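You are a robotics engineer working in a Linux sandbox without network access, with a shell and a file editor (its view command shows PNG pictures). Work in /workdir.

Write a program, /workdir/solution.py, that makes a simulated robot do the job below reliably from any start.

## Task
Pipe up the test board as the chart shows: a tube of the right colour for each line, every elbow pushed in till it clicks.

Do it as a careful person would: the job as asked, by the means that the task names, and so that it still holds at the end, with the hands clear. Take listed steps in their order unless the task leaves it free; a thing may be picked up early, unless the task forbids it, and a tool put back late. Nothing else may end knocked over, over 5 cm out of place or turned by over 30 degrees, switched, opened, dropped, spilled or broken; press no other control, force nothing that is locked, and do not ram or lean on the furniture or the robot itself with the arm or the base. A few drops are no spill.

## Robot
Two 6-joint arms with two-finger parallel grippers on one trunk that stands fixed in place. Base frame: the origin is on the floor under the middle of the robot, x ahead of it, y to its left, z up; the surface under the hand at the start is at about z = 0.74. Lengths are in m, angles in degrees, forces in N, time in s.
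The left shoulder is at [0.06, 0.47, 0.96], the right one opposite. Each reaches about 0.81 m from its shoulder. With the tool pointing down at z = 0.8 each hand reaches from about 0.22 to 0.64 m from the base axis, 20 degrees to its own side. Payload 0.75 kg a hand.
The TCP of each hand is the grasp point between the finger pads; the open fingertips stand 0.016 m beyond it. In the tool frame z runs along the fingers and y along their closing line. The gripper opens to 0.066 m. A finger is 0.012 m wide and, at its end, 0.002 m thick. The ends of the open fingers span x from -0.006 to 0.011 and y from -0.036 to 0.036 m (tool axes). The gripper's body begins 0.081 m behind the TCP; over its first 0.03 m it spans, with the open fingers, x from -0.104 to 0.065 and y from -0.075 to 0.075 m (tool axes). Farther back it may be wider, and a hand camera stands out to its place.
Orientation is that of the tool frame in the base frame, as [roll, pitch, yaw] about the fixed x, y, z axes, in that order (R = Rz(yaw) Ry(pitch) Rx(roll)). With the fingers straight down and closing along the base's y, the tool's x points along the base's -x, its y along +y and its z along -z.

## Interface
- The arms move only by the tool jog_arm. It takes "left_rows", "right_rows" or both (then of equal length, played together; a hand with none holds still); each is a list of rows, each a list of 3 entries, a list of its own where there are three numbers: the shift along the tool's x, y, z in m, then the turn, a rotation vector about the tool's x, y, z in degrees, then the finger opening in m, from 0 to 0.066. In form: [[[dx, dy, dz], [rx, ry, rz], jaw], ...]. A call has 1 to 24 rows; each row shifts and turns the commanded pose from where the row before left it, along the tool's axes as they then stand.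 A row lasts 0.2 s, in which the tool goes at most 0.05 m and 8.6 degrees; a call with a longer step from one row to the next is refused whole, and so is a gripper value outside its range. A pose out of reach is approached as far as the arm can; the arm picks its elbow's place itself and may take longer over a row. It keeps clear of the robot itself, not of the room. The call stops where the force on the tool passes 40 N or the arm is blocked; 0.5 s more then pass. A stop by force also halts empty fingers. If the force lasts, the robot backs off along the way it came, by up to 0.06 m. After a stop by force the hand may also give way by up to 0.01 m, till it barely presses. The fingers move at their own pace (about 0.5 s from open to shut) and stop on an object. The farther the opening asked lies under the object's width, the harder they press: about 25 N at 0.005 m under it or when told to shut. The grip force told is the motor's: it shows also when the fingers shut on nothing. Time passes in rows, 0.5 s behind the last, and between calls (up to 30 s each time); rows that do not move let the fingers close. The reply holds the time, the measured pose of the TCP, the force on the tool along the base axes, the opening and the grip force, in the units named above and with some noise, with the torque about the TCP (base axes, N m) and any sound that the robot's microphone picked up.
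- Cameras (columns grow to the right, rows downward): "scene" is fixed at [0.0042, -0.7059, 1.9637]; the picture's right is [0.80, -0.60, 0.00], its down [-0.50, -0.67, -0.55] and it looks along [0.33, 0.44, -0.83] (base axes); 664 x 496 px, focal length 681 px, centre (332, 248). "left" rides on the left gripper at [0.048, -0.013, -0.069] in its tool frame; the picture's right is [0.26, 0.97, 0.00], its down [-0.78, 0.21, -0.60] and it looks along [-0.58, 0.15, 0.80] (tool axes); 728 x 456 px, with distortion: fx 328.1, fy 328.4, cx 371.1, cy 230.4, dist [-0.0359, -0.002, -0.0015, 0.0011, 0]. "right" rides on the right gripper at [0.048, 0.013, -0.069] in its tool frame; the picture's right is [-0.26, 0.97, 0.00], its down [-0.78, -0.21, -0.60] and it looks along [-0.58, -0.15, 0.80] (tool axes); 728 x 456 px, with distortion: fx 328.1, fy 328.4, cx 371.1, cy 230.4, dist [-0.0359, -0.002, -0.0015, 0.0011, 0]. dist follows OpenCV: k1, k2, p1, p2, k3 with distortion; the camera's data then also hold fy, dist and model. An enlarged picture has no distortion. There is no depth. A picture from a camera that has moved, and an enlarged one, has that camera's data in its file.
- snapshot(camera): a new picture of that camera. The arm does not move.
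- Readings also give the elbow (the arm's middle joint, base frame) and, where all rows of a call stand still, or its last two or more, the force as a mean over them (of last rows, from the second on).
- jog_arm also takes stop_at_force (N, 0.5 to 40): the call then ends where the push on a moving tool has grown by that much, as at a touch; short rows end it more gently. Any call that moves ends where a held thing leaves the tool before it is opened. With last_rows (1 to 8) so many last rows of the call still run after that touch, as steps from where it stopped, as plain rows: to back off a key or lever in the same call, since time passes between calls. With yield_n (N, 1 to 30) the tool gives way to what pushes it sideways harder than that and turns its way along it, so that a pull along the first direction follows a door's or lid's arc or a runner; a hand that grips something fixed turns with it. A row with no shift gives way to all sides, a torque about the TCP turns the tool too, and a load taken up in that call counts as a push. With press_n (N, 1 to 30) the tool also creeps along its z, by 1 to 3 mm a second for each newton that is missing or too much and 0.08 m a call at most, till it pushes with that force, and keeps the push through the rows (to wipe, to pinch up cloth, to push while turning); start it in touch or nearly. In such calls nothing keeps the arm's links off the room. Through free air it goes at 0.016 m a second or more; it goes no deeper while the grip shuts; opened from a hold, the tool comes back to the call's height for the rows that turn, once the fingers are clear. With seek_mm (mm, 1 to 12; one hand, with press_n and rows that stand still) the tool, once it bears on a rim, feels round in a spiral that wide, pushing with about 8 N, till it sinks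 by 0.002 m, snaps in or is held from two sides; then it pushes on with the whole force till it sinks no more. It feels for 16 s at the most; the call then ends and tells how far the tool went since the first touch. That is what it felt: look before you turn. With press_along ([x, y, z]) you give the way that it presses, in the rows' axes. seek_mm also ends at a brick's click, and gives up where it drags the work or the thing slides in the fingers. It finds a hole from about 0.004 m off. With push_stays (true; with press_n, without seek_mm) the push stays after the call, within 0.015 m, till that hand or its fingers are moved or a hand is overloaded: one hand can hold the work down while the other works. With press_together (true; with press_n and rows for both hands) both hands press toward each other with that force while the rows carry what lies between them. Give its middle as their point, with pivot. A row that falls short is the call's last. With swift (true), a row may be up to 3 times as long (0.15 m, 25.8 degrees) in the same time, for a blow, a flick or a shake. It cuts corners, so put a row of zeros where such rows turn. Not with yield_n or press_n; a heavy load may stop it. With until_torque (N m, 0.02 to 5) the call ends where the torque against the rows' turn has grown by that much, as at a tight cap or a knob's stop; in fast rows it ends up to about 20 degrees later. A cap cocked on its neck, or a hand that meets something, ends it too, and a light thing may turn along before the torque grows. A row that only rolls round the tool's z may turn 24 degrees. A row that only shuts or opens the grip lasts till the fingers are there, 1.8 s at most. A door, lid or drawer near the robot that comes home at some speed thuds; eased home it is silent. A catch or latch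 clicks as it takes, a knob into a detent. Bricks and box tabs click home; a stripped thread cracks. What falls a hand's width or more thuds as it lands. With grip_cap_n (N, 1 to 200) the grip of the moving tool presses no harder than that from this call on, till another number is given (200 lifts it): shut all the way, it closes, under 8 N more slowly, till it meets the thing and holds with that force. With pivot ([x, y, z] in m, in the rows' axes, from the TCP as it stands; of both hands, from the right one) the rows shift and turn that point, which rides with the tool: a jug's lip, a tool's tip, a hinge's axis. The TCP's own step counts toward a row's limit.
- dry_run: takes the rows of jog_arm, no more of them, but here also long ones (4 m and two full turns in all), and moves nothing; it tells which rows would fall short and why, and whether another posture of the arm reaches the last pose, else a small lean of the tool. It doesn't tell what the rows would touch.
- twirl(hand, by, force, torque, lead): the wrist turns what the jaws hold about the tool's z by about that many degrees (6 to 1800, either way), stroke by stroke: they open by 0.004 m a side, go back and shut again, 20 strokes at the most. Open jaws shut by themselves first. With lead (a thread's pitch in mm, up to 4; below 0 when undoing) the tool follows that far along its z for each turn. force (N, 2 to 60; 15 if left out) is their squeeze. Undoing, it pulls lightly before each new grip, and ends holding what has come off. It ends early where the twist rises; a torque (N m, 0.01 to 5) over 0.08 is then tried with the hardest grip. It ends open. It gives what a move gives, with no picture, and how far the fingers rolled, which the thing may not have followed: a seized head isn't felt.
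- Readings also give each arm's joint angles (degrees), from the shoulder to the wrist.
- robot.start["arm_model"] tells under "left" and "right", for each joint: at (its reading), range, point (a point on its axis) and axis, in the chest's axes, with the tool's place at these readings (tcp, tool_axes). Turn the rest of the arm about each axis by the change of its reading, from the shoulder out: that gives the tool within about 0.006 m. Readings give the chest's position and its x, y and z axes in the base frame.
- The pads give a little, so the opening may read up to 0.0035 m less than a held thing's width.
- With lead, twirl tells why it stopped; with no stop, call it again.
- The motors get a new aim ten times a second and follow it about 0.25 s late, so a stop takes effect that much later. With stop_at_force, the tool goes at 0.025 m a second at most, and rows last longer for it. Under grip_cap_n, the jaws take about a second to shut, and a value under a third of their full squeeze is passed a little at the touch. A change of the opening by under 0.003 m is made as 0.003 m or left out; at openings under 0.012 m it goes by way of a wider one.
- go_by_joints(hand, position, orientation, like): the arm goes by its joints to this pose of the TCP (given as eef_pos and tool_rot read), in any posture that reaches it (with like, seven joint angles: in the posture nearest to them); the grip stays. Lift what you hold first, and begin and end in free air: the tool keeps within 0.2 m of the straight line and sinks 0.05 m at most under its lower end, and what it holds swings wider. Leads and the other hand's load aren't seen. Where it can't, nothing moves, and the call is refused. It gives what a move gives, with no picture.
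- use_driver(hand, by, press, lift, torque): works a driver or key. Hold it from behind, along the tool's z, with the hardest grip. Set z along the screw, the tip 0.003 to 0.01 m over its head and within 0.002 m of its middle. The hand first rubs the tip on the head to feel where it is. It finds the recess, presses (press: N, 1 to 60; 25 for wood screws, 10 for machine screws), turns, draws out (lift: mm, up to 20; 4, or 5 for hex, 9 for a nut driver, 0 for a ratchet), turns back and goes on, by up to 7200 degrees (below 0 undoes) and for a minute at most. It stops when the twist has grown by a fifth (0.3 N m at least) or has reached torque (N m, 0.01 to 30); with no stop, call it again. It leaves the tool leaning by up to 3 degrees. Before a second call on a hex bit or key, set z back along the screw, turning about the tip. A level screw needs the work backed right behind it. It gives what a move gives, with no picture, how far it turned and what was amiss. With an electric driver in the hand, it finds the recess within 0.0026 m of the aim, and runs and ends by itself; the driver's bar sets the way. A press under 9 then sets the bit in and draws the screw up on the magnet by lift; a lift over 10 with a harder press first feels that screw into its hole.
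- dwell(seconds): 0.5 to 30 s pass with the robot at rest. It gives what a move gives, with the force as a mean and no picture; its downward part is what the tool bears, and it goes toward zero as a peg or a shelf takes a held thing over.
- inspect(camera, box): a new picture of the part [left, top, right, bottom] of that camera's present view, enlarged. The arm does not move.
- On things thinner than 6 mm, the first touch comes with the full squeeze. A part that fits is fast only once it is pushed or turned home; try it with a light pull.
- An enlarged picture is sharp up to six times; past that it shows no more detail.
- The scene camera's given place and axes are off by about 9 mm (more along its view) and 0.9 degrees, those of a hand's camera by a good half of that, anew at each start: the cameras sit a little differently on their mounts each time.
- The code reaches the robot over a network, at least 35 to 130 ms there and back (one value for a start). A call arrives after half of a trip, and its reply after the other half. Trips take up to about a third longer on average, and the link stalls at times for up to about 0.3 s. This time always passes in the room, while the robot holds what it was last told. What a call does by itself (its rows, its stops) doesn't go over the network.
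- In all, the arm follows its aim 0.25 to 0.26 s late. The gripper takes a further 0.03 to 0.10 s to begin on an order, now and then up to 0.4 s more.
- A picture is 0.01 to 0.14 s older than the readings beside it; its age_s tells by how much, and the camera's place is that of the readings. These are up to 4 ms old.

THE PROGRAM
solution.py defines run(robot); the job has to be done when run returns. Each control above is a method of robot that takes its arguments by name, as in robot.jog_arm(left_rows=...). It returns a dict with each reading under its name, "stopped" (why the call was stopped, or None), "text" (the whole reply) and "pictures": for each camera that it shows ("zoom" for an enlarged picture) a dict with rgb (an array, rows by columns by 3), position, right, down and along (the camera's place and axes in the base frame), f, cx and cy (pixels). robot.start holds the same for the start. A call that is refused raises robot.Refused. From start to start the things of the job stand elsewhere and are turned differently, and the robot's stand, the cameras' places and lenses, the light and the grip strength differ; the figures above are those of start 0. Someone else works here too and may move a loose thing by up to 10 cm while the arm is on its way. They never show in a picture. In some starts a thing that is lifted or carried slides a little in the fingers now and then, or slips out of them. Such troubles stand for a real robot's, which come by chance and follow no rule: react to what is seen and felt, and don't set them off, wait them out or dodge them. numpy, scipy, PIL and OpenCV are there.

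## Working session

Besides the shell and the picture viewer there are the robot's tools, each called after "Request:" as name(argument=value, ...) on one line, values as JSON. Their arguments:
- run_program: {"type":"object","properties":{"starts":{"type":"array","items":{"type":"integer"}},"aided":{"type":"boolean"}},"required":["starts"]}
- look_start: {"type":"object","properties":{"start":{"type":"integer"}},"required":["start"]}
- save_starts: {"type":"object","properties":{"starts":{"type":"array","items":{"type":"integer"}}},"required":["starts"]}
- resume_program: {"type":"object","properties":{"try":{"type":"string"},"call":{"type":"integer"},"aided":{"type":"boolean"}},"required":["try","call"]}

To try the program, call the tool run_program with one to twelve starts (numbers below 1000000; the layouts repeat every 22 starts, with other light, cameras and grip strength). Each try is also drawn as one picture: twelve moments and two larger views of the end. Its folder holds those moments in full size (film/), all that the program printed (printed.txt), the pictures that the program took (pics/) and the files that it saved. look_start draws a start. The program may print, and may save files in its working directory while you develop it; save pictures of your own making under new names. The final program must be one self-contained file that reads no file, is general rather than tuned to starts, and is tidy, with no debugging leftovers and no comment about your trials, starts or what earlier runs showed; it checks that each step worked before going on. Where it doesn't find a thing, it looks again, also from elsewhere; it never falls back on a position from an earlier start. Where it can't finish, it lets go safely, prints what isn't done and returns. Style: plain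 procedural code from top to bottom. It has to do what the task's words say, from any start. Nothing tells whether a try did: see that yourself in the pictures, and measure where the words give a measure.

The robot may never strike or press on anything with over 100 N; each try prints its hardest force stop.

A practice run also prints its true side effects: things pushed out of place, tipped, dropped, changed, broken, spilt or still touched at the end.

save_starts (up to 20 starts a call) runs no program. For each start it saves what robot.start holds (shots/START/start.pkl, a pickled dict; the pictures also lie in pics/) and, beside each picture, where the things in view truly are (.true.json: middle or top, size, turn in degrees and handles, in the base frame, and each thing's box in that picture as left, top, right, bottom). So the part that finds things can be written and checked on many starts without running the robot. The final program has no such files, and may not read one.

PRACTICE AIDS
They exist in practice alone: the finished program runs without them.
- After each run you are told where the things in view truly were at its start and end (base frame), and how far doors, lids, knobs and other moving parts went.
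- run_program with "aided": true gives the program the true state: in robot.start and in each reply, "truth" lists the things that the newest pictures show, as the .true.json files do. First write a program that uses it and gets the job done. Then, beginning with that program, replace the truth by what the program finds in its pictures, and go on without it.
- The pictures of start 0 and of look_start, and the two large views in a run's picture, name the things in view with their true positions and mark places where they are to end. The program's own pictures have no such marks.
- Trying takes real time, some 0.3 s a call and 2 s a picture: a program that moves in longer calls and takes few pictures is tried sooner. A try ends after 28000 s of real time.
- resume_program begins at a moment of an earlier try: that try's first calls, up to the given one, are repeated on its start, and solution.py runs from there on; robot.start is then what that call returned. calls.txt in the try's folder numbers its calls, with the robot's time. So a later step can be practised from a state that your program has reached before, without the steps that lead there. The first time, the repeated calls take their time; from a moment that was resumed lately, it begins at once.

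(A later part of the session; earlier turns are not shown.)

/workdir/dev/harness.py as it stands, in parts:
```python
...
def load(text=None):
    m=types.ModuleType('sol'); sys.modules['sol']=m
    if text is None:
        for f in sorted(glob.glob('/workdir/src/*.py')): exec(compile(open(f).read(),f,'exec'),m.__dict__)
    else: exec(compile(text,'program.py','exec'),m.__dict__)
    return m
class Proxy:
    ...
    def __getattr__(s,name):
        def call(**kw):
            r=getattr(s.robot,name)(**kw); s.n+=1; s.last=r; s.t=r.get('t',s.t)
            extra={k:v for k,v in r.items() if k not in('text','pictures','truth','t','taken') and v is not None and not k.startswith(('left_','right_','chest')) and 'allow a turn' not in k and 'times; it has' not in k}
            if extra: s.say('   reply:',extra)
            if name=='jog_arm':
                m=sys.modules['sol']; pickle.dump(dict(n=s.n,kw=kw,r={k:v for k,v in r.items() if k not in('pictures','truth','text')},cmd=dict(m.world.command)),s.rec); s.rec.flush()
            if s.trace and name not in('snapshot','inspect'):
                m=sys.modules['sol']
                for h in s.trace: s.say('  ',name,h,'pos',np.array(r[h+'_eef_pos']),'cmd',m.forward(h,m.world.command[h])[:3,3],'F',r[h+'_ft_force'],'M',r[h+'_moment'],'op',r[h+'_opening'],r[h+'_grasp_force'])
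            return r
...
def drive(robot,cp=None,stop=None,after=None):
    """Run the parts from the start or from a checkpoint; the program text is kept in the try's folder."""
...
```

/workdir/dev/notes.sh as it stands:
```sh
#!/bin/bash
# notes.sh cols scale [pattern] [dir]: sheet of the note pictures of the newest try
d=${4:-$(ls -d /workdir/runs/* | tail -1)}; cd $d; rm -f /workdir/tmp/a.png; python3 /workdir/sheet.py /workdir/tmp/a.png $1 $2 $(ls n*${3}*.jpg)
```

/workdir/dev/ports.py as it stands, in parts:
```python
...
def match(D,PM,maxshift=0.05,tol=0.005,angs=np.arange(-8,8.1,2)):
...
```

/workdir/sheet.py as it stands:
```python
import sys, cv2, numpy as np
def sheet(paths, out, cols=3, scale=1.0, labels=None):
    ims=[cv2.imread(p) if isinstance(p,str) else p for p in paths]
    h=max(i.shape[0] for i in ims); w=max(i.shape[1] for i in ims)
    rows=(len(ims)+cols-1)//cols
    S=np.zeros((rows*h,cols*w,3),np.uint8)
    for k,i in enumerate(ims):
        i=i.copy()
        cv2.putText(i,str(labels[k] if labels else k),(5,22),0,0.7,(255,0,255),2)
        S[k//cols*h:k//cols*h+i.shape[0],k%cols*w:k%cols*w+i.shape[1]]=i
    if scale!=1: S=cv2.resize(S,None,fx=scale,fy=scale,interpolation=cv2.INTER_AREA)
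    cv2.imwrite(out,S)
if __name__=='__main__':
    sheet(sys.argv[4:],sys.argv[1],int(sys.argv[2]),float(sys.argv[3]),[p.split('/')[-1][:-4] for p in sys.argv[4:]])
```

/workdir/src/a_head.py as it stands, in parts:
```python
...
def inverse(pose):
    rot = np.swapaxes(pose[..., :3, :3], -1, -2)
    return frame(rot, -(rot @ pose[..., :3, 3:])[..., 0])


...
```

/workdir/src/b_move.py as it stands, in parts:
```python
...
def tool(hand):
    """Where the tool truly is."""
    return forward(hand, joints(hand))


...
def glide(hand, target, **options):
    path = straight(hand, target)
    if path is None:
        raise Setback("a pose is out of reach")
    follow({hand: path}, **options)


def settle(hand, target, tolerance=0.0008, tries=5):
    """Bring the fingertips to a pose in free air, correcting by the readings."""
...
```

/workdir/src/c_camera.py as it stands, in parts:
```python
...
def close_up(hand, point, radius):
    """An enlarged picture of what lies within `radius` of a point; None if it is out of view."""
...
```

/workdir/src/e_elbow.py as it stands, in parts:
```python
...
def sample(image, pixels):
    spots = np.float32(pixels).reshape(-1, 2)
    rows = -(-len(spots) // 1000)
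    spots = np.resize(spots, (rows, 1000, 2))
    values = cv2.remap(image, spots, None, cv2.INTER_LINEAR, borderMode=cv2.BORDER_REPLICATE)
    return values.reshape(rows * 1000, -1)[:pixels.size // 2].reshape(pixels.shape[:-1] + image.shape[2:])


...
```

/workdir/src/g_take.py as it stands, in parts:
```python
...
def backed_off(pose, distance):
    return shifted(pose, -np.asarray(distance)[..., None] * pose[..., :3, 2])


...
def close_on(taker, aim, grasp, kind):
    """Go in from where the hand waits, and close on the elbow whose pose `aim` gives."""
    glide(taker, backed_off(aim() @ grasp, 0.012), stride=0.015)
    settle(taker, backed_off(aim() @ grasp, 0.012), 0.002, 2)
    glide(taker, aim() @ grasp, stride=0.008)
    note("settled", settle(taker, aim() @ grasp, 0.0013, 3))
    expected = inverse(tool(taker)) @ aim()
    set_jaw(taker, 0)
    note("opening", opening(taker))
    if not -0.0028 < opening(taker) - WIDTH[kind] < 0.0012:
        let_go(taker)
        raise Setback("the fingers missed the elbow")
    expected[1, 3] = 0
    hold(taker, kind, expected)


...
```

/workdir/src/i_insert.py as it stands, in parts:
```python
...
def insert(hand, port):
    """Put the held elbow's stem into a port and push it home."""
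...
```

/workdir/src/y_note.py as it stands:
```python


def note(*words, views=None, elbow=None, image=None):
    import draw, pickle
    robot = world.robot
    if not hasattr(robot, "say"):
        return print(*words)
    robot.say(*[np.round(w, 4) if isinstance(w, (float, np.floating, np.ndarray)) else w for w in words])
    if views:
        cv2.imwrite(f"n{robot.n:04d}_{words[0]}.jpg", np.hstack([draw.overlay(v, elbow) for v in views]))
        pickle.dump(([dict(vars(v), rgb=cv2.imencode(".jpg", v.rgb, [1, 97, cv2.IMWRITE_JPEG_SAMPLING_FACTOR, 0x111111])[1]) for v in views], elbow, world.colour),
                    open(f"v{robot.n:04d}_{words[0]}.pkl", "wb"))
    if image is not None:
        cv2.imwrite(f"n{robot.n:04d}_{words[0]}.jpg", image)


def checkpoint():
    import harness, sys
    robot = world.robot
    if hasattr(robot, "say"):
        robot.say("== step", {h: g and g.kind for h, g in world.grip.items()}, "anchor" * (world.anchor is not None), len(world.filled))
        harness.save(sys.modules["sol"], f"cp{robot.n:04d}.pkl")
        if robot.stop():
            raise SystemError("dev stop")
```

Request:
run_program(starts=[0,1,2,3,4,6], aided=true)

```text
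start 0: the program ran to its end; ended at 801 s after 473 calls; force stops 0; side effects: tb yellow3 a is still touched; tb yellow3 b is still touched; tb yellow3 is still touched; picture: runs/030_start0/film.png
truly, at the start (base frame, m): blue air tube middle [0.59, 0.162, 0.755]; blue elbow middle [0.464, 0.187, 0.747], turned -103.0 degrees; blue elbow middle [0.702, 0.181, 0.747], turned 42.0 degrees; blue air tube middle [0.623, -0.318, 0.755]; blue elbow middle [0.51, -0.368, 0.746], turned -91.0 degrees; blue elbow middle [0.713, -0.34, 0.748], turned -103.0 degrees; blue air tube middle [0.485, 0.333, 0.743]; blue elbow middle [0.365, 0.323, 0.746], turned -82.0 degrees; blue elbow middle [0.588, 0.337, 0.747], turned -123.0 degrees; yellow air tube middle [0.415, 0.147, 0.751]; yellow elbow middle [0.34, 0.103, 0.751], turned -102.0 degrees; yellow elbow middle [0.541, 0.141, 0.746], turned 57.0 degrees; yellow air tube middle [0.535, -0.459, 0.744]; yellow elbow middle [0.409, -0.478, 0.747], turned -74.0 degrees; yellow elbow middle [0.586, -0.426, 0.746], turned -85.0 degrees; red air tube middle [0.641, 0.212, 0.753]
truly, at the end (base frame, m): blue air tube middle [0.59, 0.163, 0.755]; blue elbow middle [0.464, 0.187, 0.747], turned -94.0 degrees; blue elbow middle [0.702, 0.181, 0.747], turned 45.0 degrees; blue air tube middle [0.623, -0.318, 0.755]; blue elbow middle [0.51, -0.368, 0.746], turned -91.0 degrees; blue elbow middle [0.713, -0.34, 0.748], turned -103.0 degrees; blue air tube middle [0.484, 0.321, 0.743]; blue elbow middle [0.362, 0.325, 0.746], turned -80.0 degrees; blue elbow middle [0.572, 0.29, 0.747], turned -160.0 degrees; yellow air tube middle [0.34, -0.126, 0.826]; yellow elbow middle [0.363, -0.098, 0.786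], turned -131.0 degrees; yellow elbow middle [0.309, -0.129, 0.844], turned 40.0 degrees; yellow air tube middle [0.535, -0.459, 0.744]; yellow elbow middle [0.409, -0.478, 0.747], turned -74.0 degrees; yellow elbow middle [0.586, -0.426, 0.746], turned -85.0 degrees; red air tube middle [0.532, -0.123, 0.783]
ended by error("OpenCV(4.12.0) /io/opencv/modules/imgproc/src/imgwarp.cpp:1703: error: (-215:Assertion failed) !_map1.empty() in function 'remap'\n")
filled 2 mishaps 0 calls 473 real 783

start 1: the program ran to its end; ended at 1038 s after 635 calls; force stops 0; side effects: none; picture: runs/030_start1/film.png
truly, at the start (base frame, m): blue air tube middle [0.482, 0.238, 0.757]; blue elbow middle [0.388, 0.217, 0.754], turned -129.0 degrees; blue elbow middle [0.485, 0.264, 0.747], turned 73.0 degrees; blue air tube middle [0.439, -0.252, 0.744]; blue elbow middle [0.38, -0.297, 0.747], turned -112.0 degrees; blue elbow middle [0.499, -0.204, 0.747], turned 43.0 degrees; blue air tube middle [0.459, 0.359, 0.757]; blue elbow middle [0.423, 0.397, 0.746], turned -18.0 degrees; blue elbow middle [0.508, 0.383, 0.747], turned -13.0 degrees; yellow air tube middle [0.342, 0.223, 0.751]; yellow elbow middle [0.285, 0.199, 0.749], turned 138.0 degrees; yellow elbow middle [0.462, 0.191, 0.746], turned 97.0 degrees; yellow air tube middle [0.36, -0.339, 0.743]; yellow elbow middle [0.276, -0.353, 0.747], turned -45.0 degrees; yellow elbow middle [0.482, -0.316, 0.746], turned -152.0 degrees; red air tube middle [0.464, 0.282, 0.748]
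truly, at the end (base frame, m): blue air tube middle [0.481, 0.052, 0.788]; blue elbow middle [0.447, 0.129, 0.777], turned -59.0 degrees; blue air tube middle [0.439, -0.252, 0.744]; blue elbow middle [0.38, -0.297, 0.747], turned -116.0 degrees; blue elbow middle [0.499, -0.204, 0.746], turned 39.0 degrees; blue air tube middle [0.459, 0.359, 0.757]; blue elbow middle [0.423, 0.397, 0.746], turned -18.0 degrees; blue elbow middle [0.508, 0.382, 0.747], turned -14.0 degrees; yellow air tube middle [0.343, 0.221, 0.754]; yellow elbow middle [0.285, 0.197, 0.749], turned 158.0 degrees; yellow elbow middle [0.463, 0.191, 0.746], turned 130.0 degrees; yellow air tube middle [0.481, -0.005, 0.782]; yellow elbow middle [0.528, -0.082, 0.778], turned -23.0 degrees; yellow elbow middle [0.38, -0.006, 0.777], turned -70.0 degrees; red air tube middle [0.464, 0.282, 0.748]; red elbow middle [0.387, 0.282, 0.746], turned 8.0 degrees
ended by SystemError('dev stop')
filled 6 mishaps 0 calls 635 real 929

start 2: the program ran to its end; ended at 743 s after 479 calls; force stops 0; side effects: tb yellow3 a is still touched; tb yellow3 is still touched; picture: runs/030_start2/film.png
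truly, at the start (base frame, m): blue air tube middle [0.43, 0.203, 0.751]; blue elbow middle [0.378, 0.173, 0.746], turned -151.0 degrees; blue elbow middle [0.489, 0.214, 0.747], turned -160.0 degrees; blue air tube middle [0.375, -0.302, 0.753]; blue elbow middle [0.256, -0.32, 0.748], turned -168.0 degrees; blue elbow middle [0.458, -0.329, 0.748], turned -112.0 degrees; blue air tube middle [0.431, 0.357, 0.745]; blue elbow middle [0.329, 0.361, 0.747], turned 130.0 degrees; blue elbow middle [0.533, 0.392, 0.747], turned -37.0 degrees; yellow air tube middle [0.379, 0.119, 0.747]; yellow elbow middle [0.305, 0.068, 0.756], turned -97.0 degrees; yellow elbow middle [0.481, 0.173, 0.746], turned -120.0 degrees; yellow air tube middle [0.503, -0.365, 0.755]; yellow elbow middle [0.416, -0.391, 0.746], turned 130.0 degrees; yellow elbow middle [0.631, -0.351, 0.748], turned -26.0 degrees; red air tube middle [0.523, 0.254, 0.755]
truly, at the end (base frame, m): blue air tube middle [0.43, 0.203, 0.751]; blue elbow middle [0.378, 0.173, 0.746], turned -151.0 degrees; blue elbow middle [0.489, 0.214, 0.747], turned -160.0 degrees; blue air tube middle [0.375, -0.302, 0.753]; blue elbow middle [0.256, -0.32, 0.748], turned -168.0 degrees; blue elbow middle [0.458, -0.329, 0.748], turned -112.0 degrees; blue air tube middle [0.431, 0.357, 0.745]; blue elbow middle [0.329, 0.361, 0.747], turned 130.0 degrees; blue elbow middle [0.533, 0.392, 0.747], turned -37.0 degrees; yellow air tube middle [0.456, 0.067, 1.103]; yellow elbow middle [0.468, 0.088, 1.111], turned -38.0 degrees; yellow elbow middle [0.447, 0.042, 1.025], turned 42.0 degrees; yellow air tube middle [0.47, -0.115, 0.774]; yellow elbow middle [0.526, -0.132, 0.778], turned -5.0 degrees; yellow elbow middle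 [0.364, -0.104, 0.766], turned 15.0 degrees; red air tube middle [0.481, -0.066, 0.79]
ended by error("OpenCV(4.12.0) /io/opencv/modules/imgproc/src/imgwarp.cpp:1703: error: (-215:Assertion failed) !_map1.empty() in function 'remap'\n")
filled 4 mishaps 2 calls 479 real 711

start 3: the program ran to its end; ended at 531 s after 324 calls; force stops 0; side effects: tb yellow4 a is still touched; picture: runs/030_start3/film.png
truly, at the start (base frame, m): blue air tube middle [0.366, 0.219, 0.754]; blue elbow middle [0.267, 0.232, 0.753], turned -97.0 degrees; blue elbow middle [0.495, 0.209, 0.746], turned 166.0 degrees; blue air tube middle [0.64, -0.257, 0.743]; blue elbow middle [0.588, -0.142, 0.746], turned -179.0 degrees; blue elbow middle [0.624, -0.33, 0.747], turned 141.0 degrees; blue air tube middle [0.632, 0.353, 0.747]; blue elbow middle [0.513, 0.352, 0.747], turned 127.0 degrees; blue elbow middle [0.675, 0.383, 0.748], turned 177.0 degrees; yellow air tube middle [0.391, 0.128, 0.744]; yellow elbow middle [0.284, 0.112, 0.746], turned -151.0 degrees; yellow elbow middle [0.491, 0.158, 0.746], turned -92.0 degrees; yellow air tube middle [0.402, -0.384, 0.755]; yellow elbow middle [0.353, -0.372, 0.746], turned 150.0 degrees; yellow elbow middle [0.525, -0.387, 0.746], turned -180.0 degrees; red air tube middle [0.462, 0.323, 0.751]
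truly, at the end (base frame, m): blue air tube middle [0.366, 0.219, 0.754]; blue elbow middle [0.267, 0.232, 0.753], turned -97.0 degrees; blue elbow middle [0.495, 0.209, 0.746], turned 166.0 degrees; blue air tube middle [0.64, -0.257, 0.743]; blue elbow middle [0.588, -0.142, 0.746], turned -179.0 degrees; blue elbow middle [0.624, -0.33, 0.747], turned 141.0 degrees; blue air tube middle [0.632, 0.353, 0.747]; blue elbow middle [0.513, 0.352, 0.747], turned 127.0 degrees; blue elbow middle [0.675, 0.383, 0.748], turned 177.0 degrees; yellow air tube middle [0.391, 0.128, 0.744]; yellow elbow middle [0.491, 0.158, 0.746], turned -92.0 degrees; yellow air tube middle [0.344, -0.074, 0.835]; yellow elbow middle [0.306, -0.09, 0.931], turned 114.0 degrees; yellow elbow middle [0.379, -0.062, 0.778], turned -124.0 degrees; red air tube middle [0.462, 0.323, 0.751]; red elbow middle [0.384, 0.276, 0.746], turned 156.0 degrees
ended by error("OpenCV(4.12.0) /io/opencv/modules/imgproc/src/imgwarp.cpp:1703: error: (-215:Assertion failed) !_map1.empty() in function 'remap'\n")
filled 1 mishaps 2 calls 324 real 497

start 4: the program ran to its end; ended at 802 s after 479 calls; force stops 1, the hardest at 40 N; side effects: tb yellow4 a is still touched; tb yellow4 b is still touched; picture: runs/030_start4/film.png
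truly, at the start (base frame, m): blue air tube middle [0.566, 0.197, 0.756]; blue elbow middle [0.442, 0.226, 0.748], turned 109.0 degrees; blue elbow middle [0.694, 0.178, 0.746], turned 120.0 degrees; blue air tube middle [0.373, -0.321, 0.752]; blue elbow middle [0.253, -0.322, 0.747], turned -76.0 degrees; blue elbow middle [0.499, -0.318, 0.748], turned 76.0 degrees; blue air tube middle [0.446, 0.309, 0.744]; blue elbow middle [0.373, 0.275, 0.746], turned 115.0 degrees; blue elbow middle [0.493, 0.296, 0.747], turned -140.0 degrees; yellow air tube middle [0.467, 0.135, 0.746]; yellow elbow middle [0.355, 0.172, 0.747], turned 74.0 degrees; yellow elbow middle [0.589, 0.09, 0.747], turned -53.0 degrees; yellow air tube middle [0.399, -0.419, 0.743]; yellow elbow middle [0.288, -0.411, 0.747], turned 88.0 degrees; yellow elbow middle [0.49, -0.366, 0.746], turned -92.0 degrees; red air tube middle [0.379, 0.282, 0.756]
truly, at the end (base frame, m): blue air tube middle [0.566, 0.197, 0.756]; blue elbow middle [0.442, 0.226, 0.748], turned 109.0 degrees; blue elbow middle [0.694, 0.178, 0.746], turned 120.0 degrees; blue air tube middle [0.373, -0.321, 0.752]; blue elbow middle [0.253, -0.322, 0.747], turned -76.0 degrees; blue elbow middle [0.499, -0.318, 0.748], turned 76.0 degrees; blue air tube middle [0.446, 0.309, 0.744]; blue elbow middle [0.373, 0.275, 0.746], turned 115.0 degrees; blue elbow middle [0.493, 0.295, 0.747], turned 138.0 degrees; yellow air tube middle [0.467, 0.135, 0.746]; yellow elbow middle [0.355, 0.172, 0.747], turned 74.0 degrees; yellow elbow middle [0.589, 0.09, 0.747], turned -53.0 degrees; yellow air tube middle [0.315, -0.073, 0.89]; yellow elbow middle [0.284, -0.075, 0.926], turned 167.0 degrees; yellow elbow middle [0.332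, -0.016, 0.898], turned -137.0 degrees; red air tube middle [0.481, -0.076, 0.79]
ended by error("OpenCV(4.12.0) /io/opencv/modules/imgproc/src/imgwarp.cpp:1703: error: (-215:Assertion failed) !_map1.empty() in function 'remap'\n")
filled 2 mishaps 0 calls 479 real 705

start 6: the program ran to its end; ended at 1014 s after 675 calls; force stops 0; side effects: tb green6 a is still touched; tb green6 b is still touched; picture: runs/030_start6/film.png
truly, at the start (base frame, m): blue air tube middle [0.574, 0.23, 0.768]; blue elbow middle [0.461, 0.228, 0.746], turned -8.0 degrees; blue elbow middle [0.604, 0.217, 0.746], turned -25.0 degrees; blue air tube middle [0.502, -0.3, 0.753]; blue elbow middle [0.375, -0.325, 0.746], turned -158.0 degrees; blue elbow middle [0.631, -0.285, 0.76], turned -95.0 degrees; blue air tube middle [0.436, 0.41, 0.743]; blue elbow middle [0.313, 0.386, 0.746], turned 20.0 degrees; blue elbow middle [0.54, 0.388, 0.747], turned -124.0 degrees; yellow air tube middle [0.451, 0.156, 0.743]; yellow elbow middle [0.39, 0.146, 0.749], turned -43.0 degrees; yellow elbow middle [0.48, 0.144, 0.746], turned -102.0 degrees; yellow air tube middle [0.377, -0.371, 0.743]; yellow elbow middle [0.284, -0.411, 0.749], turned 167.0 degrees; yellow elbow middle [0.5, -0.373, 0.751], turned 162.0 degrees; red air tube middle [0.574, 0.356, 0.75]
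truly, at the end (base frame, m): blue air tube middle [0.574, 0.23, 0.768]; blue elbow middle [0.461, 0.228, 0.746], turned -8.0 degrees; blue elbow middle [0.604, 0.217, 0.746], turned -25.0 degrees; blue air tube middle [0.502, -0.3, 0.753]; blue elbow middle [0.375, -0.325, 0.746], turned -158.0 degrees; blue elbow middle [0.631, -0.285, 0.76], turned -95.0 degrees; blue air tube middle [0.436, 0.41, 0.743]; blue elbow middle [0.313, 0.386, 0.746], turned 20.0 degrees; blue elbow middle [0.54, 0.388, 0.747], turned -124.0 degrees; yellow air tube middle [0.451, 0.156, 0.743]; yellow elbow middle [0.39, 0.146, 0.749], turned -43.0 degrees; yellow elbow middle [0.48, 0.144, 0.746], turned -102.0 degrees; yellow air tube middle [0.439, -0.075, 0.79]; yellow elbow middle [0.528, -0.132, 0.778], turned -17.0 degrees; yellow elbow middle [0.37, -0.053, 0.778], turned 40.0 degrees; red air tube middle [0.475, -0.077, 0.787]
ended by Setback('no way was found to port B')
filled 4 mishaps 4 calls 675 real 937
```

```bash
cd /workdir; cat > dev/sum.py <<'E'
"""sum.py RUN...: short account of tries"""
import sys,re,glob
for pat in sys.argv[1:]:
  for d in sorted(glob.glob(f'/workdir/runs/{pat}*'),key=lambda d:(d.split('/')[-1][:3],int(d.split('start')[-1]))):
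    out=[]; presses=above=0; n0=0
    for l in open(d+'/log.txt'):
        m=re.match(r'\[(\d+) \d+s\] +(\S+) ?(.*)',l)
        if not m:
            if re.match(r'\S*(Error|Setback|error)',l): out.append('\n  !!'+l.strip()[:100])
            continue
        n,k,r=m.groups()
        if k=='next': out.append(f'\n  {n} '+r.split()[0][0]+':'+re.search(r"colour='(\w+)'",r)[1]+re.search(r"ports=(\[.*?\])",r)[1].replace("'",'').replace(' ','')+re.search(r"inserter='(\w)",r)[1])
        elif k=='tubes': out.append('{'+re.sub(r'([a-z])[a-z]+',r'\1',r).replace(':','')+'}')
        elif k=='==':
            g=re.findall(r": '?(\w)",r); out.append(f'|{n}'+''.join(g).replace('N','-')+('a' if 'anchor' in r else ''))
        elif k=='hanging': out.append('h'+f'{float(r.split()[1]):.2f}'[1:])
        elif k=='above': above+=1
        elif k=='press': presses+=1
        elif k=='reply:':
            if 'snap' in r: out.append(f'SNAP({above}/{presses})'); above=presses=0
            else: out.append(f'<{n} {r[:70]}>')
        elif k=='SETBACK': out.append(f'<<{n} {r}>>'); above=presses=0
        elif k.isupper(): out.append(f'<{n} {k} {r[:60]}>')
    print(d.split('/')[-1],' '.join(out))
E
python3 dev/sum.py 030; grep -A30 Traceback runs/030_start0/log.txt | grep File | tail -5
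```

```text
030_start0 |57-- {l r5 y6 b5 b4} {r y5 g4 b5} |103-- {l r5 y7 b5 b3} 
  120 l:red[A,UP]r |132t- h.70 |159-b h.89 <<187 the fingers missed the elbow>> |187-b h.77 <<208 the fingers missed the elbow>> |208-b h.90 <<229 the fingers missed the elbow>> |229-b h.84 |255sb SNAP(1/7) |275s-a |290-ba SNAP(1/8) |308-- |308-- {l y6 b6 b3} 
  325 l:yellow[AUX,C]r |337t- h.65 h.64 |403-b h.74 |432sb <434 {'left hand out of reach, approached as far as the arm can': "row 20 (> 
  !!cv2.error: OpenCV(4.12.0) /io/opencv/modules/imgproc/src/imgwarp.cpp:1703: error: (-215:Assertion fa
030_start1 |56-- {l r2 y1 b6 b4} {r y4 g4 b1} 
  102 r:green[DOWN,B]l |113-t h.85 |146b- <<174 the hanging elbow was not found>> |174b- <<208 the elbow does not come to rest>> |208b- h.75 |230bs SNAP(1/4) |249-sa |267b-a SNAP(1/5) |282-- |282-- {r y6 b2} 
  300 r:yellow[AUX,C]r |312-t h.55 h.70 h.81 <<366 the fingers missed the elbow>> |366-t h.75 |394s- |412-b h.76 |433sb SNAP(1/6) |452s-a |470-ba SNAP(1/7) |488-- |488-- {l r0 y2 b6 b4} 
  506 l:blue[P,2]l |519t- h.83 |544-s |559b- h.57 |583bs SNAP(1/5) |600-sa |616b-a SNAP(1/8) |635-- 
  !!SystemError: dev stop
030_start2 |56-- {l r5 y2 b5 b-4} {r y0 g-1 b1} 
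  102 r:yellow[AUX,C]r |115-t h.48 h.64 |142s- |160-b h.70 |180sb SNAP(1/4) |197s-a <208 {'heard': 'pop'}> |214-ba SNAP(1/9) |234-- |234-- {l r6 y3 b6 b3} 
  251 l:red[A,UP]r |262t- h.79 |290-b h.39 h.80 |322sb SNAP(1/8) |341s-a |356-ba SNAP(1/7) |373-- |373-- {l y3 b6 b3} 
  390 l:yellow[OUT,X]r |402t- h.58 h.75 |443-b h.67 |472sb <474 {'stopped': 'stopped in row 12 (right hand): the held thing left the t> <<474 the arm was stopped: stopped in row 12 (right hand): the held thing left the tool; the commanded pose is now the measured one>> |474sb <<474 the tube slipped out of the right hand>> |474s- 
  !!cv2.error: OpenCV(4.12.0) /io/opencv/modules/imgproc/src/imgwarp.cpp:1703: error: (-215:Assertion fa
030_start3 |57-- {l r1 y2 b4 b4} {r y4 g2 b5} |104-- {l r2 y0 b3 b3} |121-- {r y5 g3 b6} 
  138 r:yellow[AUX,C]r |149-t h.84 <<170 the fingers missed the elbow>> |170-t h.84 |193s- |208-b h.52 h.46 h.57 <<240 the fingers missed the elbow>> |240-b h.86 |261sb SNAP(1/5) |279s-a <289 {'right hand out of reach, approached as far as the arm can': "row 3 (> <290 {'right hand out of reach, approached as far as the arm can': "row 1 (> <291 {'right hand out of reach, approached as far as the arm can': "row 1 (> <292 {'right hand out of reach, approached as far as the arm can': "row 1 (> <293 {'right hand out of reach, approached as far as the arm can': "row 1 (> <294 {'right hand out of reach, approached as far as the arm can': "row 1 (> <295 {'right hand out of reach, approached as far as the arm can': "row 1 (> <298 {'right hand out of reach, approached as far as the arm can': "row 5 (> <<298 the fingers missed the elbow>> |298s-a <300 {'right hand out of reach, approached as far as the arm can': "row 1 (> <304 {'right hand out of reach, approached as far as the arm can': "row 5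 (> <319 {'right hand out of reach, approached as far as the arm can': "row 9 (> <<319 the fingers missed the elbow>> |319s-a <321 {'right hand out of reach, approached as far as the arm can': "row 1 (> 
  !!cv2.error: OpenCV(4.12.0) /io/opencv/modules/imgproc/src/imgwarp.cpp:1703: error: (-215:Assertion fa
030_start4 |57-- {l r5 y4 b4 b3} {r y4 g-0 b5} |103-- {l r5 y5 b4 b3} 
  120 l:red[A,UP]r <129 {'stopped': 'stopped in row 1 (left hand): the force on the tool passe> <130 {'stops so far': '1, the hardest at 40 N'}> <131 {'stops so far': '1, the hardest at 40 N'}> <<131 the fingers missed the tube>> |131-- |131-- <132 {'stops so far': '1, the hardest at 40 N'}> <133 {'stops so far': '1, the hardest at 40 N'}> <134 {'stops so far': '1, the hardest at 40 N'}> <136 {'stops so far': '1, the hardest at 40 N'}> <138 {'stops so far': '1, the hardest at 40 N'}> <140 {'stops so far': '1, the hardest at 40 N'}> <141 {'stops so far': '1, the hardest at 40 N'}> <143 {'stops so far': '1, the hardest at 40 N'}> <145 {'stops so far': '1, the hardest at 40 N'}> <147 {'stops so far': '1, the hardest at 40 N'}> {l r5 y4 b4 b4} 
  148 l:red[A,UP]r <149 {'stops so far': '1, the hardest at 40 N'}> <150 {'stops so far': '1, the hardest at 40 N'}> <151 {'stops so far': '1, the hardest at 40 N'}> <152 {'stops so far': '1, the hardest at 40 N'}> <153 {'stops so far': '1, the hardest at 40 N'}> <154 {'stops so far': '1, the hardest at 40 N'}> <156 {'stops so far': '1, the hardest at 40 N'}> <157 {'stops so far': '1, the hardest at 40 N'}> <158 {'stops so far': '1, the hardest at 40 N'}> <159 {'stops so far': '1, the hardest at 40 N'}> <160 {'stops so far': '1, the hardest at 40 N'}> <161 {'stops so far': '1, the hardest at 40 N'}> <162 {'stops so far': '1, the hardest at 40 N'}> |162t- <163 {'stops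 so far': '1, the hardest at 40 N'}> <164 {'stops so far': '1, the hardest at 40 N'}> <170 {'stops so far': '1, the hardest at 40 N'}> <173 {'stops so far': '1, the hardest at 40 N'}> <174 {'stops so far': '1, the hardest at 40 N'}> h.79 <177 {'stops so far': '1, the hardest at 40 N'}> <178 {'stops so far': '1, the hardest at 40 N'}> <179 {'stops so far': '1, the hardest at 40 N'}> <180 {'stops so far': '1, the hardest at 40 N'}> <181 {'stops so far': '1, the hardest at 40 N'}> <182 {'stops so far': '1, the hardest at 40 N'}> <183 {'stops so far': '1, the hardest at 40 N'}> |183-b <184 {'stops so far': '1, the hardest at 40 N'}> <185 {'stops so far': '1, the hardest at 40 N'}> <189 {'stops so far': '1, the hardest at 40 N'}> <190 {'stops so far': '1, the hardest at 40 N'}> <193 {'stops so far': '1, the hardest at 40 N'}> <194 {'stops so far': '1, the hardest at 40 N'}> <195 {'stops so far': '1, the hardest at 40 N'}> <196 {'stops so far': '1, the hardest at 40 N'}> <197 {'stops so far': '1, the hardest at 40 N'}> <198 {'stops so far': '1, the hardest at 40 N'}> <199 {'stops so far': '1, the hardest at 40 N'}> <200 {'stops so far': '1, the hardest at 40 N'}> |200s- <201 {'stops so far': '1, the hardest at 40 N'}> <202 {'stops so far': '1, the hardest at 40 N'}> <206 {'stops so far': '1, the hardest at 40 N'}> <209 {'stops so far': '1, the hardest at 40 N'}> <210 {'stops so far': '1, the hardest at 40 N'}> <211 {'stops so far': '1, the hardest at 40 N'}> <212 {'stops so far': '1, the hardest at 40 N'}> <213 {'stops so far': '1, the hardest at 40 N'}> |213-b <214 {'stops so far': '1, the hardest at 40 N'}> <220 {'stops so far': '1, the hardest at 40 N'}> <221 {'stops so far': '1, the hardest at 40 N'}> <223 {'stops so far': '1, the hardest at 40 N'}> <225 {'stops so far': '1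, the hardest at 40 N'}> <226 {'stops so far': '1, the hardest at 40 N'}> <228 {'stops so far': '1, the hardest at 40 N'}> <229 {'stops so far': '1, the hardest at 40 N'}> h.71 <232 {'stops so far': '1, the hardest at 40 N'}> <233 {'stops so far': '1, the hardest at 40 N'}> <234 {'stops so far': '1, the hardest at 40 N'}> <240 {'stops so far': '1, the hardest at 40 N'}> <243 {'stops so far': '1, the hardest at 40 N'}> h.85 <246 {'stops so far': '1, the hardest at 40 N'}> <247 {'stops so far': '1, the hardest at 40 N'}> <248 {'stops so far': '1, the hardest at 40 N'}> <249 {'stops so far': '1, the hardest at 40 N'}> <250 {'stops so far': '1, the hardest at 40 N'}> <251 {'stops so far': '1, the hardest at 40 N'}> <252 {'stops so far': '1, the hardest at 40 N'}> <253 {'stops so far': '1, the hardest at 40 N'}> <254 {'stops so far': '1, the hardest at 40 N'}> <255 {'stops so far': '1, the hardest at 40 N'}> <256 {'stops so far': '1, the hardest at 40 N'}> <257 {'stops so far': '1, the hardest at 40 N'}> <<257 the fingers missed the elbow>> |257-b <258 {'stops so far': '1, the hardest at 40 N'}> <264 {'stops so far': '1, the hardest at 40 N'}> <267 {'stops so far': '1, the hardest at 40 N'}> <268 {'stops so far': '1, the hardest at 40 N'}> h.68 <271 {'stops so far': '1, the hardest at 40 N'}> <272 {'stops so far': '1, the hardest at 40 N'}> <273 {'stops so far': '1, the hardest at 40 N'}> <274 {'stops so far': '1, the hardest at 40 N'}> <275 {'stops so far': '1, the hardest at 40 N'}> <276 {'stops so far': '1, the hardest at 40 N'}> <277 {'stops so far': '1, the hardest at 40 N'}> <278 {'stops so far': '1, the hardest at 40 N'}> <279 {'stops so far': '1, the hardest at 40 N'}> <280 {'stops so far': '1, the hardest at 40 N'}> <281 {'stops so far': '1, the hardest at 40 N'}> |281sb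 <282 {'stops so far': '1, the hardest at 40 N'}> <283 {'stops so far': '1, the hardest at 40 N'}> <284 {'stops so far': '1, the hardest at 40 N'}> <287 {'stops so far': '1, the hardest at 40 N'}> <290 {'stops so far': '1, the hardest at 40 N'}> <291 {'stops so far': '1, the hardest at 40 N'}> <292 {'stops so far': '1, the hardest at 40 N'}> <293 {'stops so far': '1, the hardest at 40 N'}> <294 {'stops so far': '1, the hardest at 40 N'}> <295 {'stops so far': '1, the hardest at 40 N'}> <296 {'stops so far': '1, the hardest at 40 N'}> SNAP(1/3) <298 {'stops so far': '1, the hardest at 40 N'}> <299 {'stops so far': '1, the hardest at 40 N'}> <300 {'stops so far': '1, the hardest at 40 N'}> |300s-a <301 {'stops so far': '1, the hardest at 40 N'}> <302 {'stops so far': '1, the hardest at 40 N'}> <306 {'stops so far': '1, the hardest at 40 N'}> <309 {'stops so far': '1, the hardest at 40 N'}> <310 {'stops so far': '1, the hardest at 40 N'}> <311 {'stops so far': '1, the hardest at 40 N'}> <312 {'stops so far': '1, the hardest at 40 N'}> <313 {'stops so far': '1, the hardest at 40 N'}> <314 {'stops so far': '1, the hardest at 40 N'}> <315 {'stops so far': '1, the hardest at 40 N'}> <316 {'stops so far': '1, the hardest at 40 N'}> <317 {'stops so far': '1, the hardest at 40 N'}> |317-ba <318 {'stops so far': '1, the hardest at 40 N'}> <319 {'stops so far': '1, the hardest at 40 N'}> <322 {'stops so far': '1, the hardest at 40 N'}> <325 {'stops so far': '1, the hardest at 40 N'}> <326 {'stops so far': '1, the hardest at 40 N'}> <327 {'stops so far': '1, the hardest at 40 N'}> <328 {'stops so far': '1, the hardest at 40 N'}> <329 {'stops so far': '1, the hardest at 40 N'}> SNAP(1/5) <331 {'stops so far': '1, the hardest at 40 N'}> <332 {'stops so far': '1, the hardest at 40 N'}>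 <333 {'stops so far': '1, the hardest at 40 N'}> |333-- |333-- <334 {'stops so far': '1, the hardest at 40 N'}> <335 {'stops so far': '1, the hardest at 40 N'}> <336 {'stops so far': '1, the hardest at 40 N'}> <338 {'stops so far': '1, the hardest at 40 N'}> <340 {'stops so far': '1, the hardest at 40 N'}> <342 {'stops so far': '1, the hardest at 40 N'}> <344 {'stops so far': '1, the hardest at 40 N'}> <345 {'stops so far': '1, the hardest at 40 N'}> <347 {'stops so far': '1, the hardest at 40 N'}> <349 {'stops so far': '1, the hardest at 40 N'}> {r y5 g3 b5} 
  350 r:yellow[AUX,C]r <351 {'stops so far': '1, the hardest at 40 N'}> <352 {'stops so far': '1, the hardest at 40 N'}> <353 {'stops so far': '1, the hardest at 40 N'}> <354 {'stops so far': '1, the hardest at 40 N'}> <355 {'stops so far': '1, the hardest at 40 N'}> <357 {'stops so far': '1, the hardest at 40 N'}> <358 {'stops so far': '1, the hardest at 40 N'}> <359 {'stops so far': '1, the hardest at 40 N'}> <360 {'stops so far': '1, the hardest at 40 N'}> <361 {'stops so far': '1, the hardest at 40 N'}> <362 {'stops so far': '1, the hardest at 40 N'}> |362-t <363 {'stops so far': '1, the hardest at 40 N'}> <364 {'stops so far': '1, the hardest at 40 N'}> <370 {'stops so far': '1, the hardest at 40 N'}> <373 {'stops so far': '1, the hardest at 40 N'}> <374 {'stops so far': '1, the hardest at 40 N'}> h.67 <377 {'stops so far': '1, the hardest at 40 N'}> <378 {'stops so far': '1, the hardest at 40 N'}> <379 {'stops so far': '1, the hardest at 40 N'}> <380 {'stops so far': '1, the hardest at 40 N'}> <381 {'stops so far': '1, the hardest at 40 N'}> <382 {'stops so far': '1, the hardest at 40 N'}> <383 {'stops so far': '1, the hardest at 40 N'}> <384 {'stops so far': '1, the hardest at 40 N'}> <385 {'stops so far':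 '1, the hardest at 40 N'}> <386 {'stops so far': '1, the hardest at 40 N'}> <387 {'stops so far': '1, the hardest at 40 N'}> <388 {'stops so far': '1, the hardest at 40 N'}> <389 {'stops so far': '1, the hardest at 40 N'}> |389s- <390 {'stops so far': '1, the hardest at 40 N'}> <391 {'stops so far': '1, the hardest at 40 N'}> <395 {'stops so far': '1, the hardest at 40 N'}> <396 {'stops so far': '1, the hardest at 40 N'}> <399 {'stops so far': '1, the hardest at 40 N'}> <400 {'stops so far': '1, the hardest at 40 N'}> <401 {'stops so far': '1, the hardest at 40 N'}> <402 {'stops so far': '1, the hardest at 40 N'}> <403 {'stops so far': '1, the hardest at 40 N'}> |403-b <404 {'stops so far': '1, the hardest at 40 N'}> <410 {'stops so far': '1, the hardest at 40 N'}> <411 {'stops so far': '1, the hardest at 40 N'}> <414 {'stops so far': '1, the hardest at 40 N'}> h.80 <417 {'stops so far': '1, the hardest at 40 N'}> <418 {'stops so far': '1, the hardest at 40 N'}> <419 {'stops so far': '1, the hardest at 40 N'}> <425 {'stops so far': '1, the hardest at 40 N'}> <428 {'stops so far': '1, the hardest at 40 N'}> <429 {'stops so far': '1, the hardest at 40 N'}> h.87 <432 {'stops so far': '1, the hardest at 40 N'}> <433 {'stops so far': '1, the hardest at 40 N'}> <434 {'stops so far': '1, the hardest at 40 N'}> <435 {'stops so far': '1, the hardest at 40 N'}> <436 {'stops so far': '1, the hardest at 40 N'}> <437 {'stops so far': '1, the hardest at 40 N'}> <438 {'stops so far': '1, the hardest at 40 N'}> <439 {'stops so far': '1, the hardest at 40 N'}> <440 {'stops so far': '1, the hardest at 40 N'}> <441 {'stops so far': '1, the hardest at 40 N'}> <442 {'stops so far': '1, the hardest at 40 N'}> <443 {'stops so far': '1, the hardest at 40 N'}> <444 {'stops so far': '1, the hardest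 at 40 N'}> <445 {'stops so far': '1, the hardest at 40 N'}> <<445 the fingers missed the elbow>> |445-b <446 {'stops so far': '1, the hardest at 40 N'}> <452 {'stops so far': '1, the hardest at 40 N'}> <453 {'stops so far': '1, the hardest at 40 N'}> <455 {'stops so far': '1, the hardest at 40 N'}> <457 {'stops so far': '1, the hardest at 40 N'}> <458 {'stops so far': '1, the hardest at 40 N'}> h.47 <461 {'stops so far': '1, the hardest at 40 N'}> h.78 <464 {'stops so far': '1, the hardest at 40 N'}> <465 {'stops so far': '1, the hardest at 40 N'}> <466 {'stops so far': '1, the hardest at 40 N'}> <467 {'stops so far': '1, the hardest at 40 N'}> <468 {'stops so far': '1, the hardest at 40 N'}> <469 {'stops so far': '1, the hardest at 40 N'}> <470 {'stops so far': '1, the hardest at 40 N'}> <471 {'stops so far': '1, the hardest at 40 N'}> <472 {'stops so far': '1, the hardest at 40 N'}> |472sb <473 {'stops so far': '1, the hardest at 40 N'}> <474 {'left hand out of reach, approached as far as the arm can': "row 16 (> <477 {'stops so far': '1, the hardest at 40 N'}> 
  !!cv2.error: OpenCV(4.12.0) /io/opencv/modules/imgproc/src/imgwarp.cpp:1703: error: (-215:Assertion fa
030_start6 |56-- {l r3 y-0 b-0 b-2} {r y3 g-4 b3} |102-- {l r5 y1 b-1 b-5} 
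  119 l:red[A,UP]r |131t- h.80 |161-b |176s- |193-b h.78 <<218 the fingers missed the elbow>> |218-b h.75 |243sb SNAP(1/7) |264s-a |280-ba SNAP(1/7) |297-- |297-- {r y5 g1 b5} 
  313 r:yellow[AUX,C]r |325-t h.70 <<354 the fingers missed the elbow>> |354-t <<389 the elbow does not come to rest>> |389-t h.56 |412s- |428-b h.56 h.71 |468sb SNAP(1/4) |486s-a |501-ba SNAP(1/7) |521-- |521-- {r g0 b5} 
  539 r:green[B,DOWN]r |551-t h.73 |579s- |598-b h.70 h.75 <<638 the fingers missed the elbow>> |638-b h.66 |663sb <<668 a pose is out of reach>> |668sb <<675 a pose is out of reach>> |675sb <<675 no way was found to port B>> |675sb <<675 no way was found to port B>> 
  !!sol.Setback: no way was found to port B
  File "/workdir/src/g_take.py", line 201, in see_held
  File "/workdir/src/e_elbow.py", line 142, in sharpen_elbow
  File "/workdir/src/e_elbow.py", line 131, in find_edges
  File "/workdir/src/e_elbow.py", line 128, in profile
  File "/workdir/src/e_elbow.py", line 48, in sample
```

```bash
cd /workdir; sed -i "s/and 'times; it has' not in k}/and 'times; it has' not in k and 'stops so far' not in k}/" dev/harness.py; sed -i "s/        elif k=='reply:':/        elif k=='reply:' and 'stops so far' not in r[:20]:/; s/else: out.append(f'<{n} {r\[:70\]}>')/elif not(out and 'reach' in out[-1] and 'reach' in r): out.append(f'<{n} {r[:50]}>')/" dev/sum.py; for s in 0 1 3 4 6; do echo "-- $s"; grep -B4 "missed the elbow" runs/030_start$s/log.txt | grep -v "stops so\|^--\|SETBACK\|out of reach" | cut -c1-170 | sed 's/  */ /g'; done
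```

```text
-- 0
[176 306s] hanging 0.0544 0.8882 [0.3796 0.0362 0.9396] stem [0.3867 0.3997 0.8311] arm [-0.3132 -0.7907 0.526 ]
[176 306s] arranged 0 82 -1.4899 taker z [ 0.2873 -0.3101 -0.9062] holder z [ 0.3451 0.926 -0.1527]
[184 321s] settled 0.0016
[185 322s] opening 0.0
[200 343s] hanging 0.0367 0.7673 [0.3793 0.0289 0.9364] stem [0.4025 0.3835 0.8312] arm [-0.3713 -0.7616 0.5312]
[200 343s] arranged 0 82 -1.4874 taker z [ 0.2767 -0.3398 -0.8989] holder z [ 0.3458 0.9257 -0.1535]
[205 354s] settled 0.001
[206 355s] opening 0.0
[221 372s] hanging 0.0435 0.8977 [0.3791 0.0294 0.9358] stem [0.4378 0.3544 0.8263] arm [-0.3565 -0.7753 0.5214]
[221 372s] arranged 0 82 -1.4929 taker z [ 0.2387 -0.3133 -0.9192] holder z [ 0.3459 0.9256 -0.1536]
[226 383s] settled 0.001
[227 384s] opening 0.0
-- 1
[356 590s] hanging 0.053 0.8059 [ 0.3979 -0.055 1.0972] stem [-0.4684 -0.3922 -0.7917] arm [-0.5398 -0.5823 0.6079]
[356 590s] arranged 0 20 -0.8084 taker z [ 0.9925 -0.0858 0.0868] holder z [ 0.3085 0.0631 -0.9491]
[363 602s] settled 0.0012
[364 603s] opening 0.0115
-- 3
[162 291s] hanging 0.034 0.8423 [ 0.3507 -0.0292 1.1426] stem [ 0.36 -0.1368 -0.9229] arm [ 0.3956 -0.8735 0.2838]
[162 291s] arranged 0 70 -0.4753 taker z [-0.5884 -0.8048 0.078 ] holder z [ 0.4564 0.508 -0.7305]
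[167 307s] settled 0.0009
[168 308s] opening 0.0113
[229 393s] hanging 0.1092 0.5671 [0.3624 0.0325 0.9175] stem [ 0.0592 -0.9944 -0.0879] arm [-0.9916 -0.0687 0.1094]
[229 393s] arranged 0 94 -0.6604 taker z [ 0.7789 0.271 -0.5656] holder z [ 0.1451 0.7025 -0.6967]
[237 404s] settled 0.0008
[238 406s] opening 0.0
[295 476s] settled 0.0352
[296 478s] opening 0.0
[306 484s] held 0.8791 shift [ 0.0231 -0.4428 -0.3782] turn [-0.2166 0.2504 -0.5255]
[316 524s] settled 0.183
[317 526s] opening 0.0
-- 4
[255 448s] opening 0.0118
[443 748s] opening 0.0115
-- 6
[206 336s] hanging 0.0441 0.7759 [0.4242 0.0704 0.8977] stem [ 0.7202 0.6932 -0.0289] arm [0.0367 0.0035 0.9993]
[206 336s] arranged 0 82 -1.4485 taker z [-0.1778 -0.9334 -0.3118] holder z [ 0.0793 0.871 -0.4848]
[215 350s] settled 0.0089
[216 351s] opening 0.0
[343 538s] hanging 0.0991 0.7024 [ 0.3903 -0.0267 1.0694] stem [-0.0547 0.941 -0.3338] arm [-0.0569 0.3308 0.942 ]
[343 538s] arranged 0 10 -1.4898 taker z [-0.2468 -0.9277 -0.28 ] holder z [0.8995 0.4333 0.0562]
[351 551s] settled 0.0012
[352 552s] opening 0.0
[627 942s] hanging 0.0609 0.746 [0.3614 0.0949 0.9815] stem [-0.6482 -0.4678 -0.6008] arm [-0.1609 -0.687 0.7086]
[627 942s] arranged 0 18 -1.3779 taker z [0.9626 0.2697 0.0265] holder z [ 0.1646 0.937 -0.3081]
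[635 954s] settled 0.003
[636 955s] opening 0.0116
```

```bash
cd /workdir; python3 - <<'E'
def sub(p,a,b,n=1):
    s=open(p).read(); assert s.count(a)>=1,(p,a); open(p,'w').write(s.replace(a,b))
sub('src/g_take.py','''    glide(taker, backed_off(aim() @ grasp, 0.012), stride=0.015)
    settle(taker, backed_off(aim() @ grasp, 0.012), 0.002, 2)
''','''    note("far", views=[v for v in (close_up(h, aim()[:3, 3], 0.05) for h in HANDS) if v], elbow=aim())
    glide(taker, backed_off(aim() @ grasp, 0.012), stride=0.015)
    settle(taker, backed_off(aim() @ grasp, 0.012), 0.002, 2)
    note("near", views=[v for v in (close_up(h, aim()[:3, 3], 0.05) for h in HANDS) if v], elbow=aim())
''')
sub('src/g_take.py','''    expected = inverse(tool(taker)) @ aim()
''','''    expected = inverse(tool(taker)) @ aim()
    note("at", views=[v for v in (close_up(h, aim()[:3, 3], 0.05) for h in HANDS) if v], elbow=aim())
''')
sub('src/e_elbow.py','rows = -(-len(spots) // 1000)','rows = len(spots) // 1000 + 1')
sub('src/e_elbow.py','values.reshape(rows * 1000, -1)[:pixels.size // 2]','values.reshape(rows * 1000, -1)[:pixels.size // 2]')
E
cat > dev/multi.sh <<'E'
#!/bin/bash
# multi.sh: solution.py that goes on from the checkpoint whose state matches robot.start (see harness.auto)
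cat > /workdir/solution.py <<EOT
import sys; sys.path.insert(0,'/workdir/dev')
from harness import *
def run(robot):
    drive(robot,auto(robot),stop=lambda w,P:${1:-False})
EOT
E
chmod +x dev/multi.sh; cat >> dev/harness.py <<'E'
def auto(robot):
    """the newest checkpoint that goes with the moment resumed"""
    import re
    s=robot.start; best=None
    for d in sorted(glob.glob('/workdir/runs/*_start'+os.getcwd().split('_start')[-1].split('_')[0]))[::-1]:
        for f in glob.glob(d+'/cp*.pkl'):
            w=pickle.load(open(f,'rb'))
            gap=sum(np.abs(np.array(w['reply'][h+'_eef_pos'])-s[h+'_eef_pos']).sum() for h in('left','right'))+0.001*abs(w['reply']['t']-s['t'])
            if best is None or gap<best[0]-1e-9: best=gap,f
        if best and best[0]<0.003: break
    print('from',best); return best[1]
E
sed -i 's/s.rec=open(.rec.pkl.,.wb.)/&; s.steps=0/' dev/harness.py; sed -i 's/        if robot.stop():/        robot.steps += 1\n        if robot.stop():/' src/y_note.py; dev/multi.sh "P.steps>1"
```

```text
(no output)
```

Request:
resume_program(try="030_start0", call=159, aided=true)

```text
start 0: the program ran to its end; ended at 316 s after 28 calls; force stops 0; side effects: tb red5 a is still touched; tb red5 b is still touched; picture: runs/031_start0/film.png
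truly, at the start (base frame, m): blue air tube middle [0.59, 0.162, 0.755]; blue elbow middle [0.464, 0.187, 0.747], turned -103.0 degrees; blue elbow middle [0.702, 0.181, 0.747], turned 42.0 degrees; blue air tube middle [0.623, -0.318, 0.755]; blue elbow middle [0.51, -0.368, 0.746], turned -91.0 degrees; blue elbow middle [0.713, -0.34, 0.748], turned -103.0 degrees; blue air tube middle [0.485, 0.333, 0.743]; blue elbow middle [0.365, 0.323, 0.746], turned -82.0 degrees; blue elbow middle [0.588, 0.337, 0.747], turned -123.0 degrees; yellow air tube middle [0.415, 0.147, 0.751]; yellow elbow middle [0.34, 0.103, 0.751], turned -102.0 degrees; yellow elbow middle [0.541, 0.141, 0.746], turned 57.0 degrees; yellow air tube middle [0.535, -0.459, 0.744]; yellow elbow middle [0.409, -0.478, 0.747], turned -74.0 degrees; yellow elbow middle [0.586, -0.426, 0.746], turned -85.0 degrees; red air tube middle [0.641, 0.212, 0.753]
truly, at the end (base frame, m): blue air tube middle [0.59, 0.163, 0.755]; blue elbow middle [0.702, 0.181, 0.747], turned 41.0 degrees; blue air tube middle [0.623, -0.318, 0.755]; blue elbow middle [0.51, -0.368, 0.746], turned -91.0 degrees; blue elbow middle [0.713, -0.34, 0.748], turned -103.0 degrees; blue air tube middle [0.484, 0.321, 0.743]; blue elbow middle [0.362, 0.325, 0.746], turned -80.0 degrees; blue elbow middle [0.572, 0.29, 0.747], turned -160.0 degrees; yellow air tube middle [0.415, 0.147, 0.751]; yellow elbow middle [0.34, 0.103, 0.751], turned -102.0 degrees; yellow air tube middle [0.535, -0.459, 0.744]; yellow elbow middle [0.409, -0.478, 0.747], turned -74.0 degrees; yellow elbow middle [0.586, -0.426, 0.746], turned -85.0 degrees; red air tube middle [0.371, 0.017, 1.05]; red elbow middle [0.361, -0.015, 1.107], turned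 -23.0 degrees; red elbow middle [0.38, 0.036, 0.951], turned -29.0 degrees
from (np.float64(0.0006999999999999645), '/workdir/runs/030_start0/cp0159.pkl')
ended by SystemError('dev stop')
filled 0 mishaps 0 calls 187 real 39
```

```bash
cd /workdir; grep -v "^ \|Trace" runs/031_start0/log.txt | cut -c1-170; dev/notes.sh 2 0.7; cp tmp/a.png tmp/b.png;  cd runs/030_start0; python3 /workdir/sheet.py /workdir/tmp/a.png 2 0.7 n0176* n0200* n0221* n0246* ../031_start0/n*; ls film | head -20
```

```text
[159 0s] == step {'left': None, 'right': 'body'}  0
[164 279s] swing 0.0043
[168 288s] swing 0.001
[176 301s] hanging 0.0536 0.8352 [0.3797 0.036  0.9396] stem [0.3807 0.4067 0.8305] arm [-0.3177 -0.7859  0.5305]
[176 301s] arranged 0 58 -1.4896 taker z [-0.1894 -0.8987 -0.3955] holder z [ 0.346   0.9258 -0.1526]
[180 310s] far
[182 312s] near
[185 314s] settled 0.0007
[186 314s] at
[187 316s] opening 0.0046
[187 316s] == step {'left': 'stem', 'right': 'body'}  0
SystemError: dev stop

00_0s.png
01_24s.png
02_64s.png
03_93s.png
04_124s.png
05_169s.png
06_248s.png
07_314s.png
08_402s.png
09_495s.png
10_690s.png
11_801s.png
```

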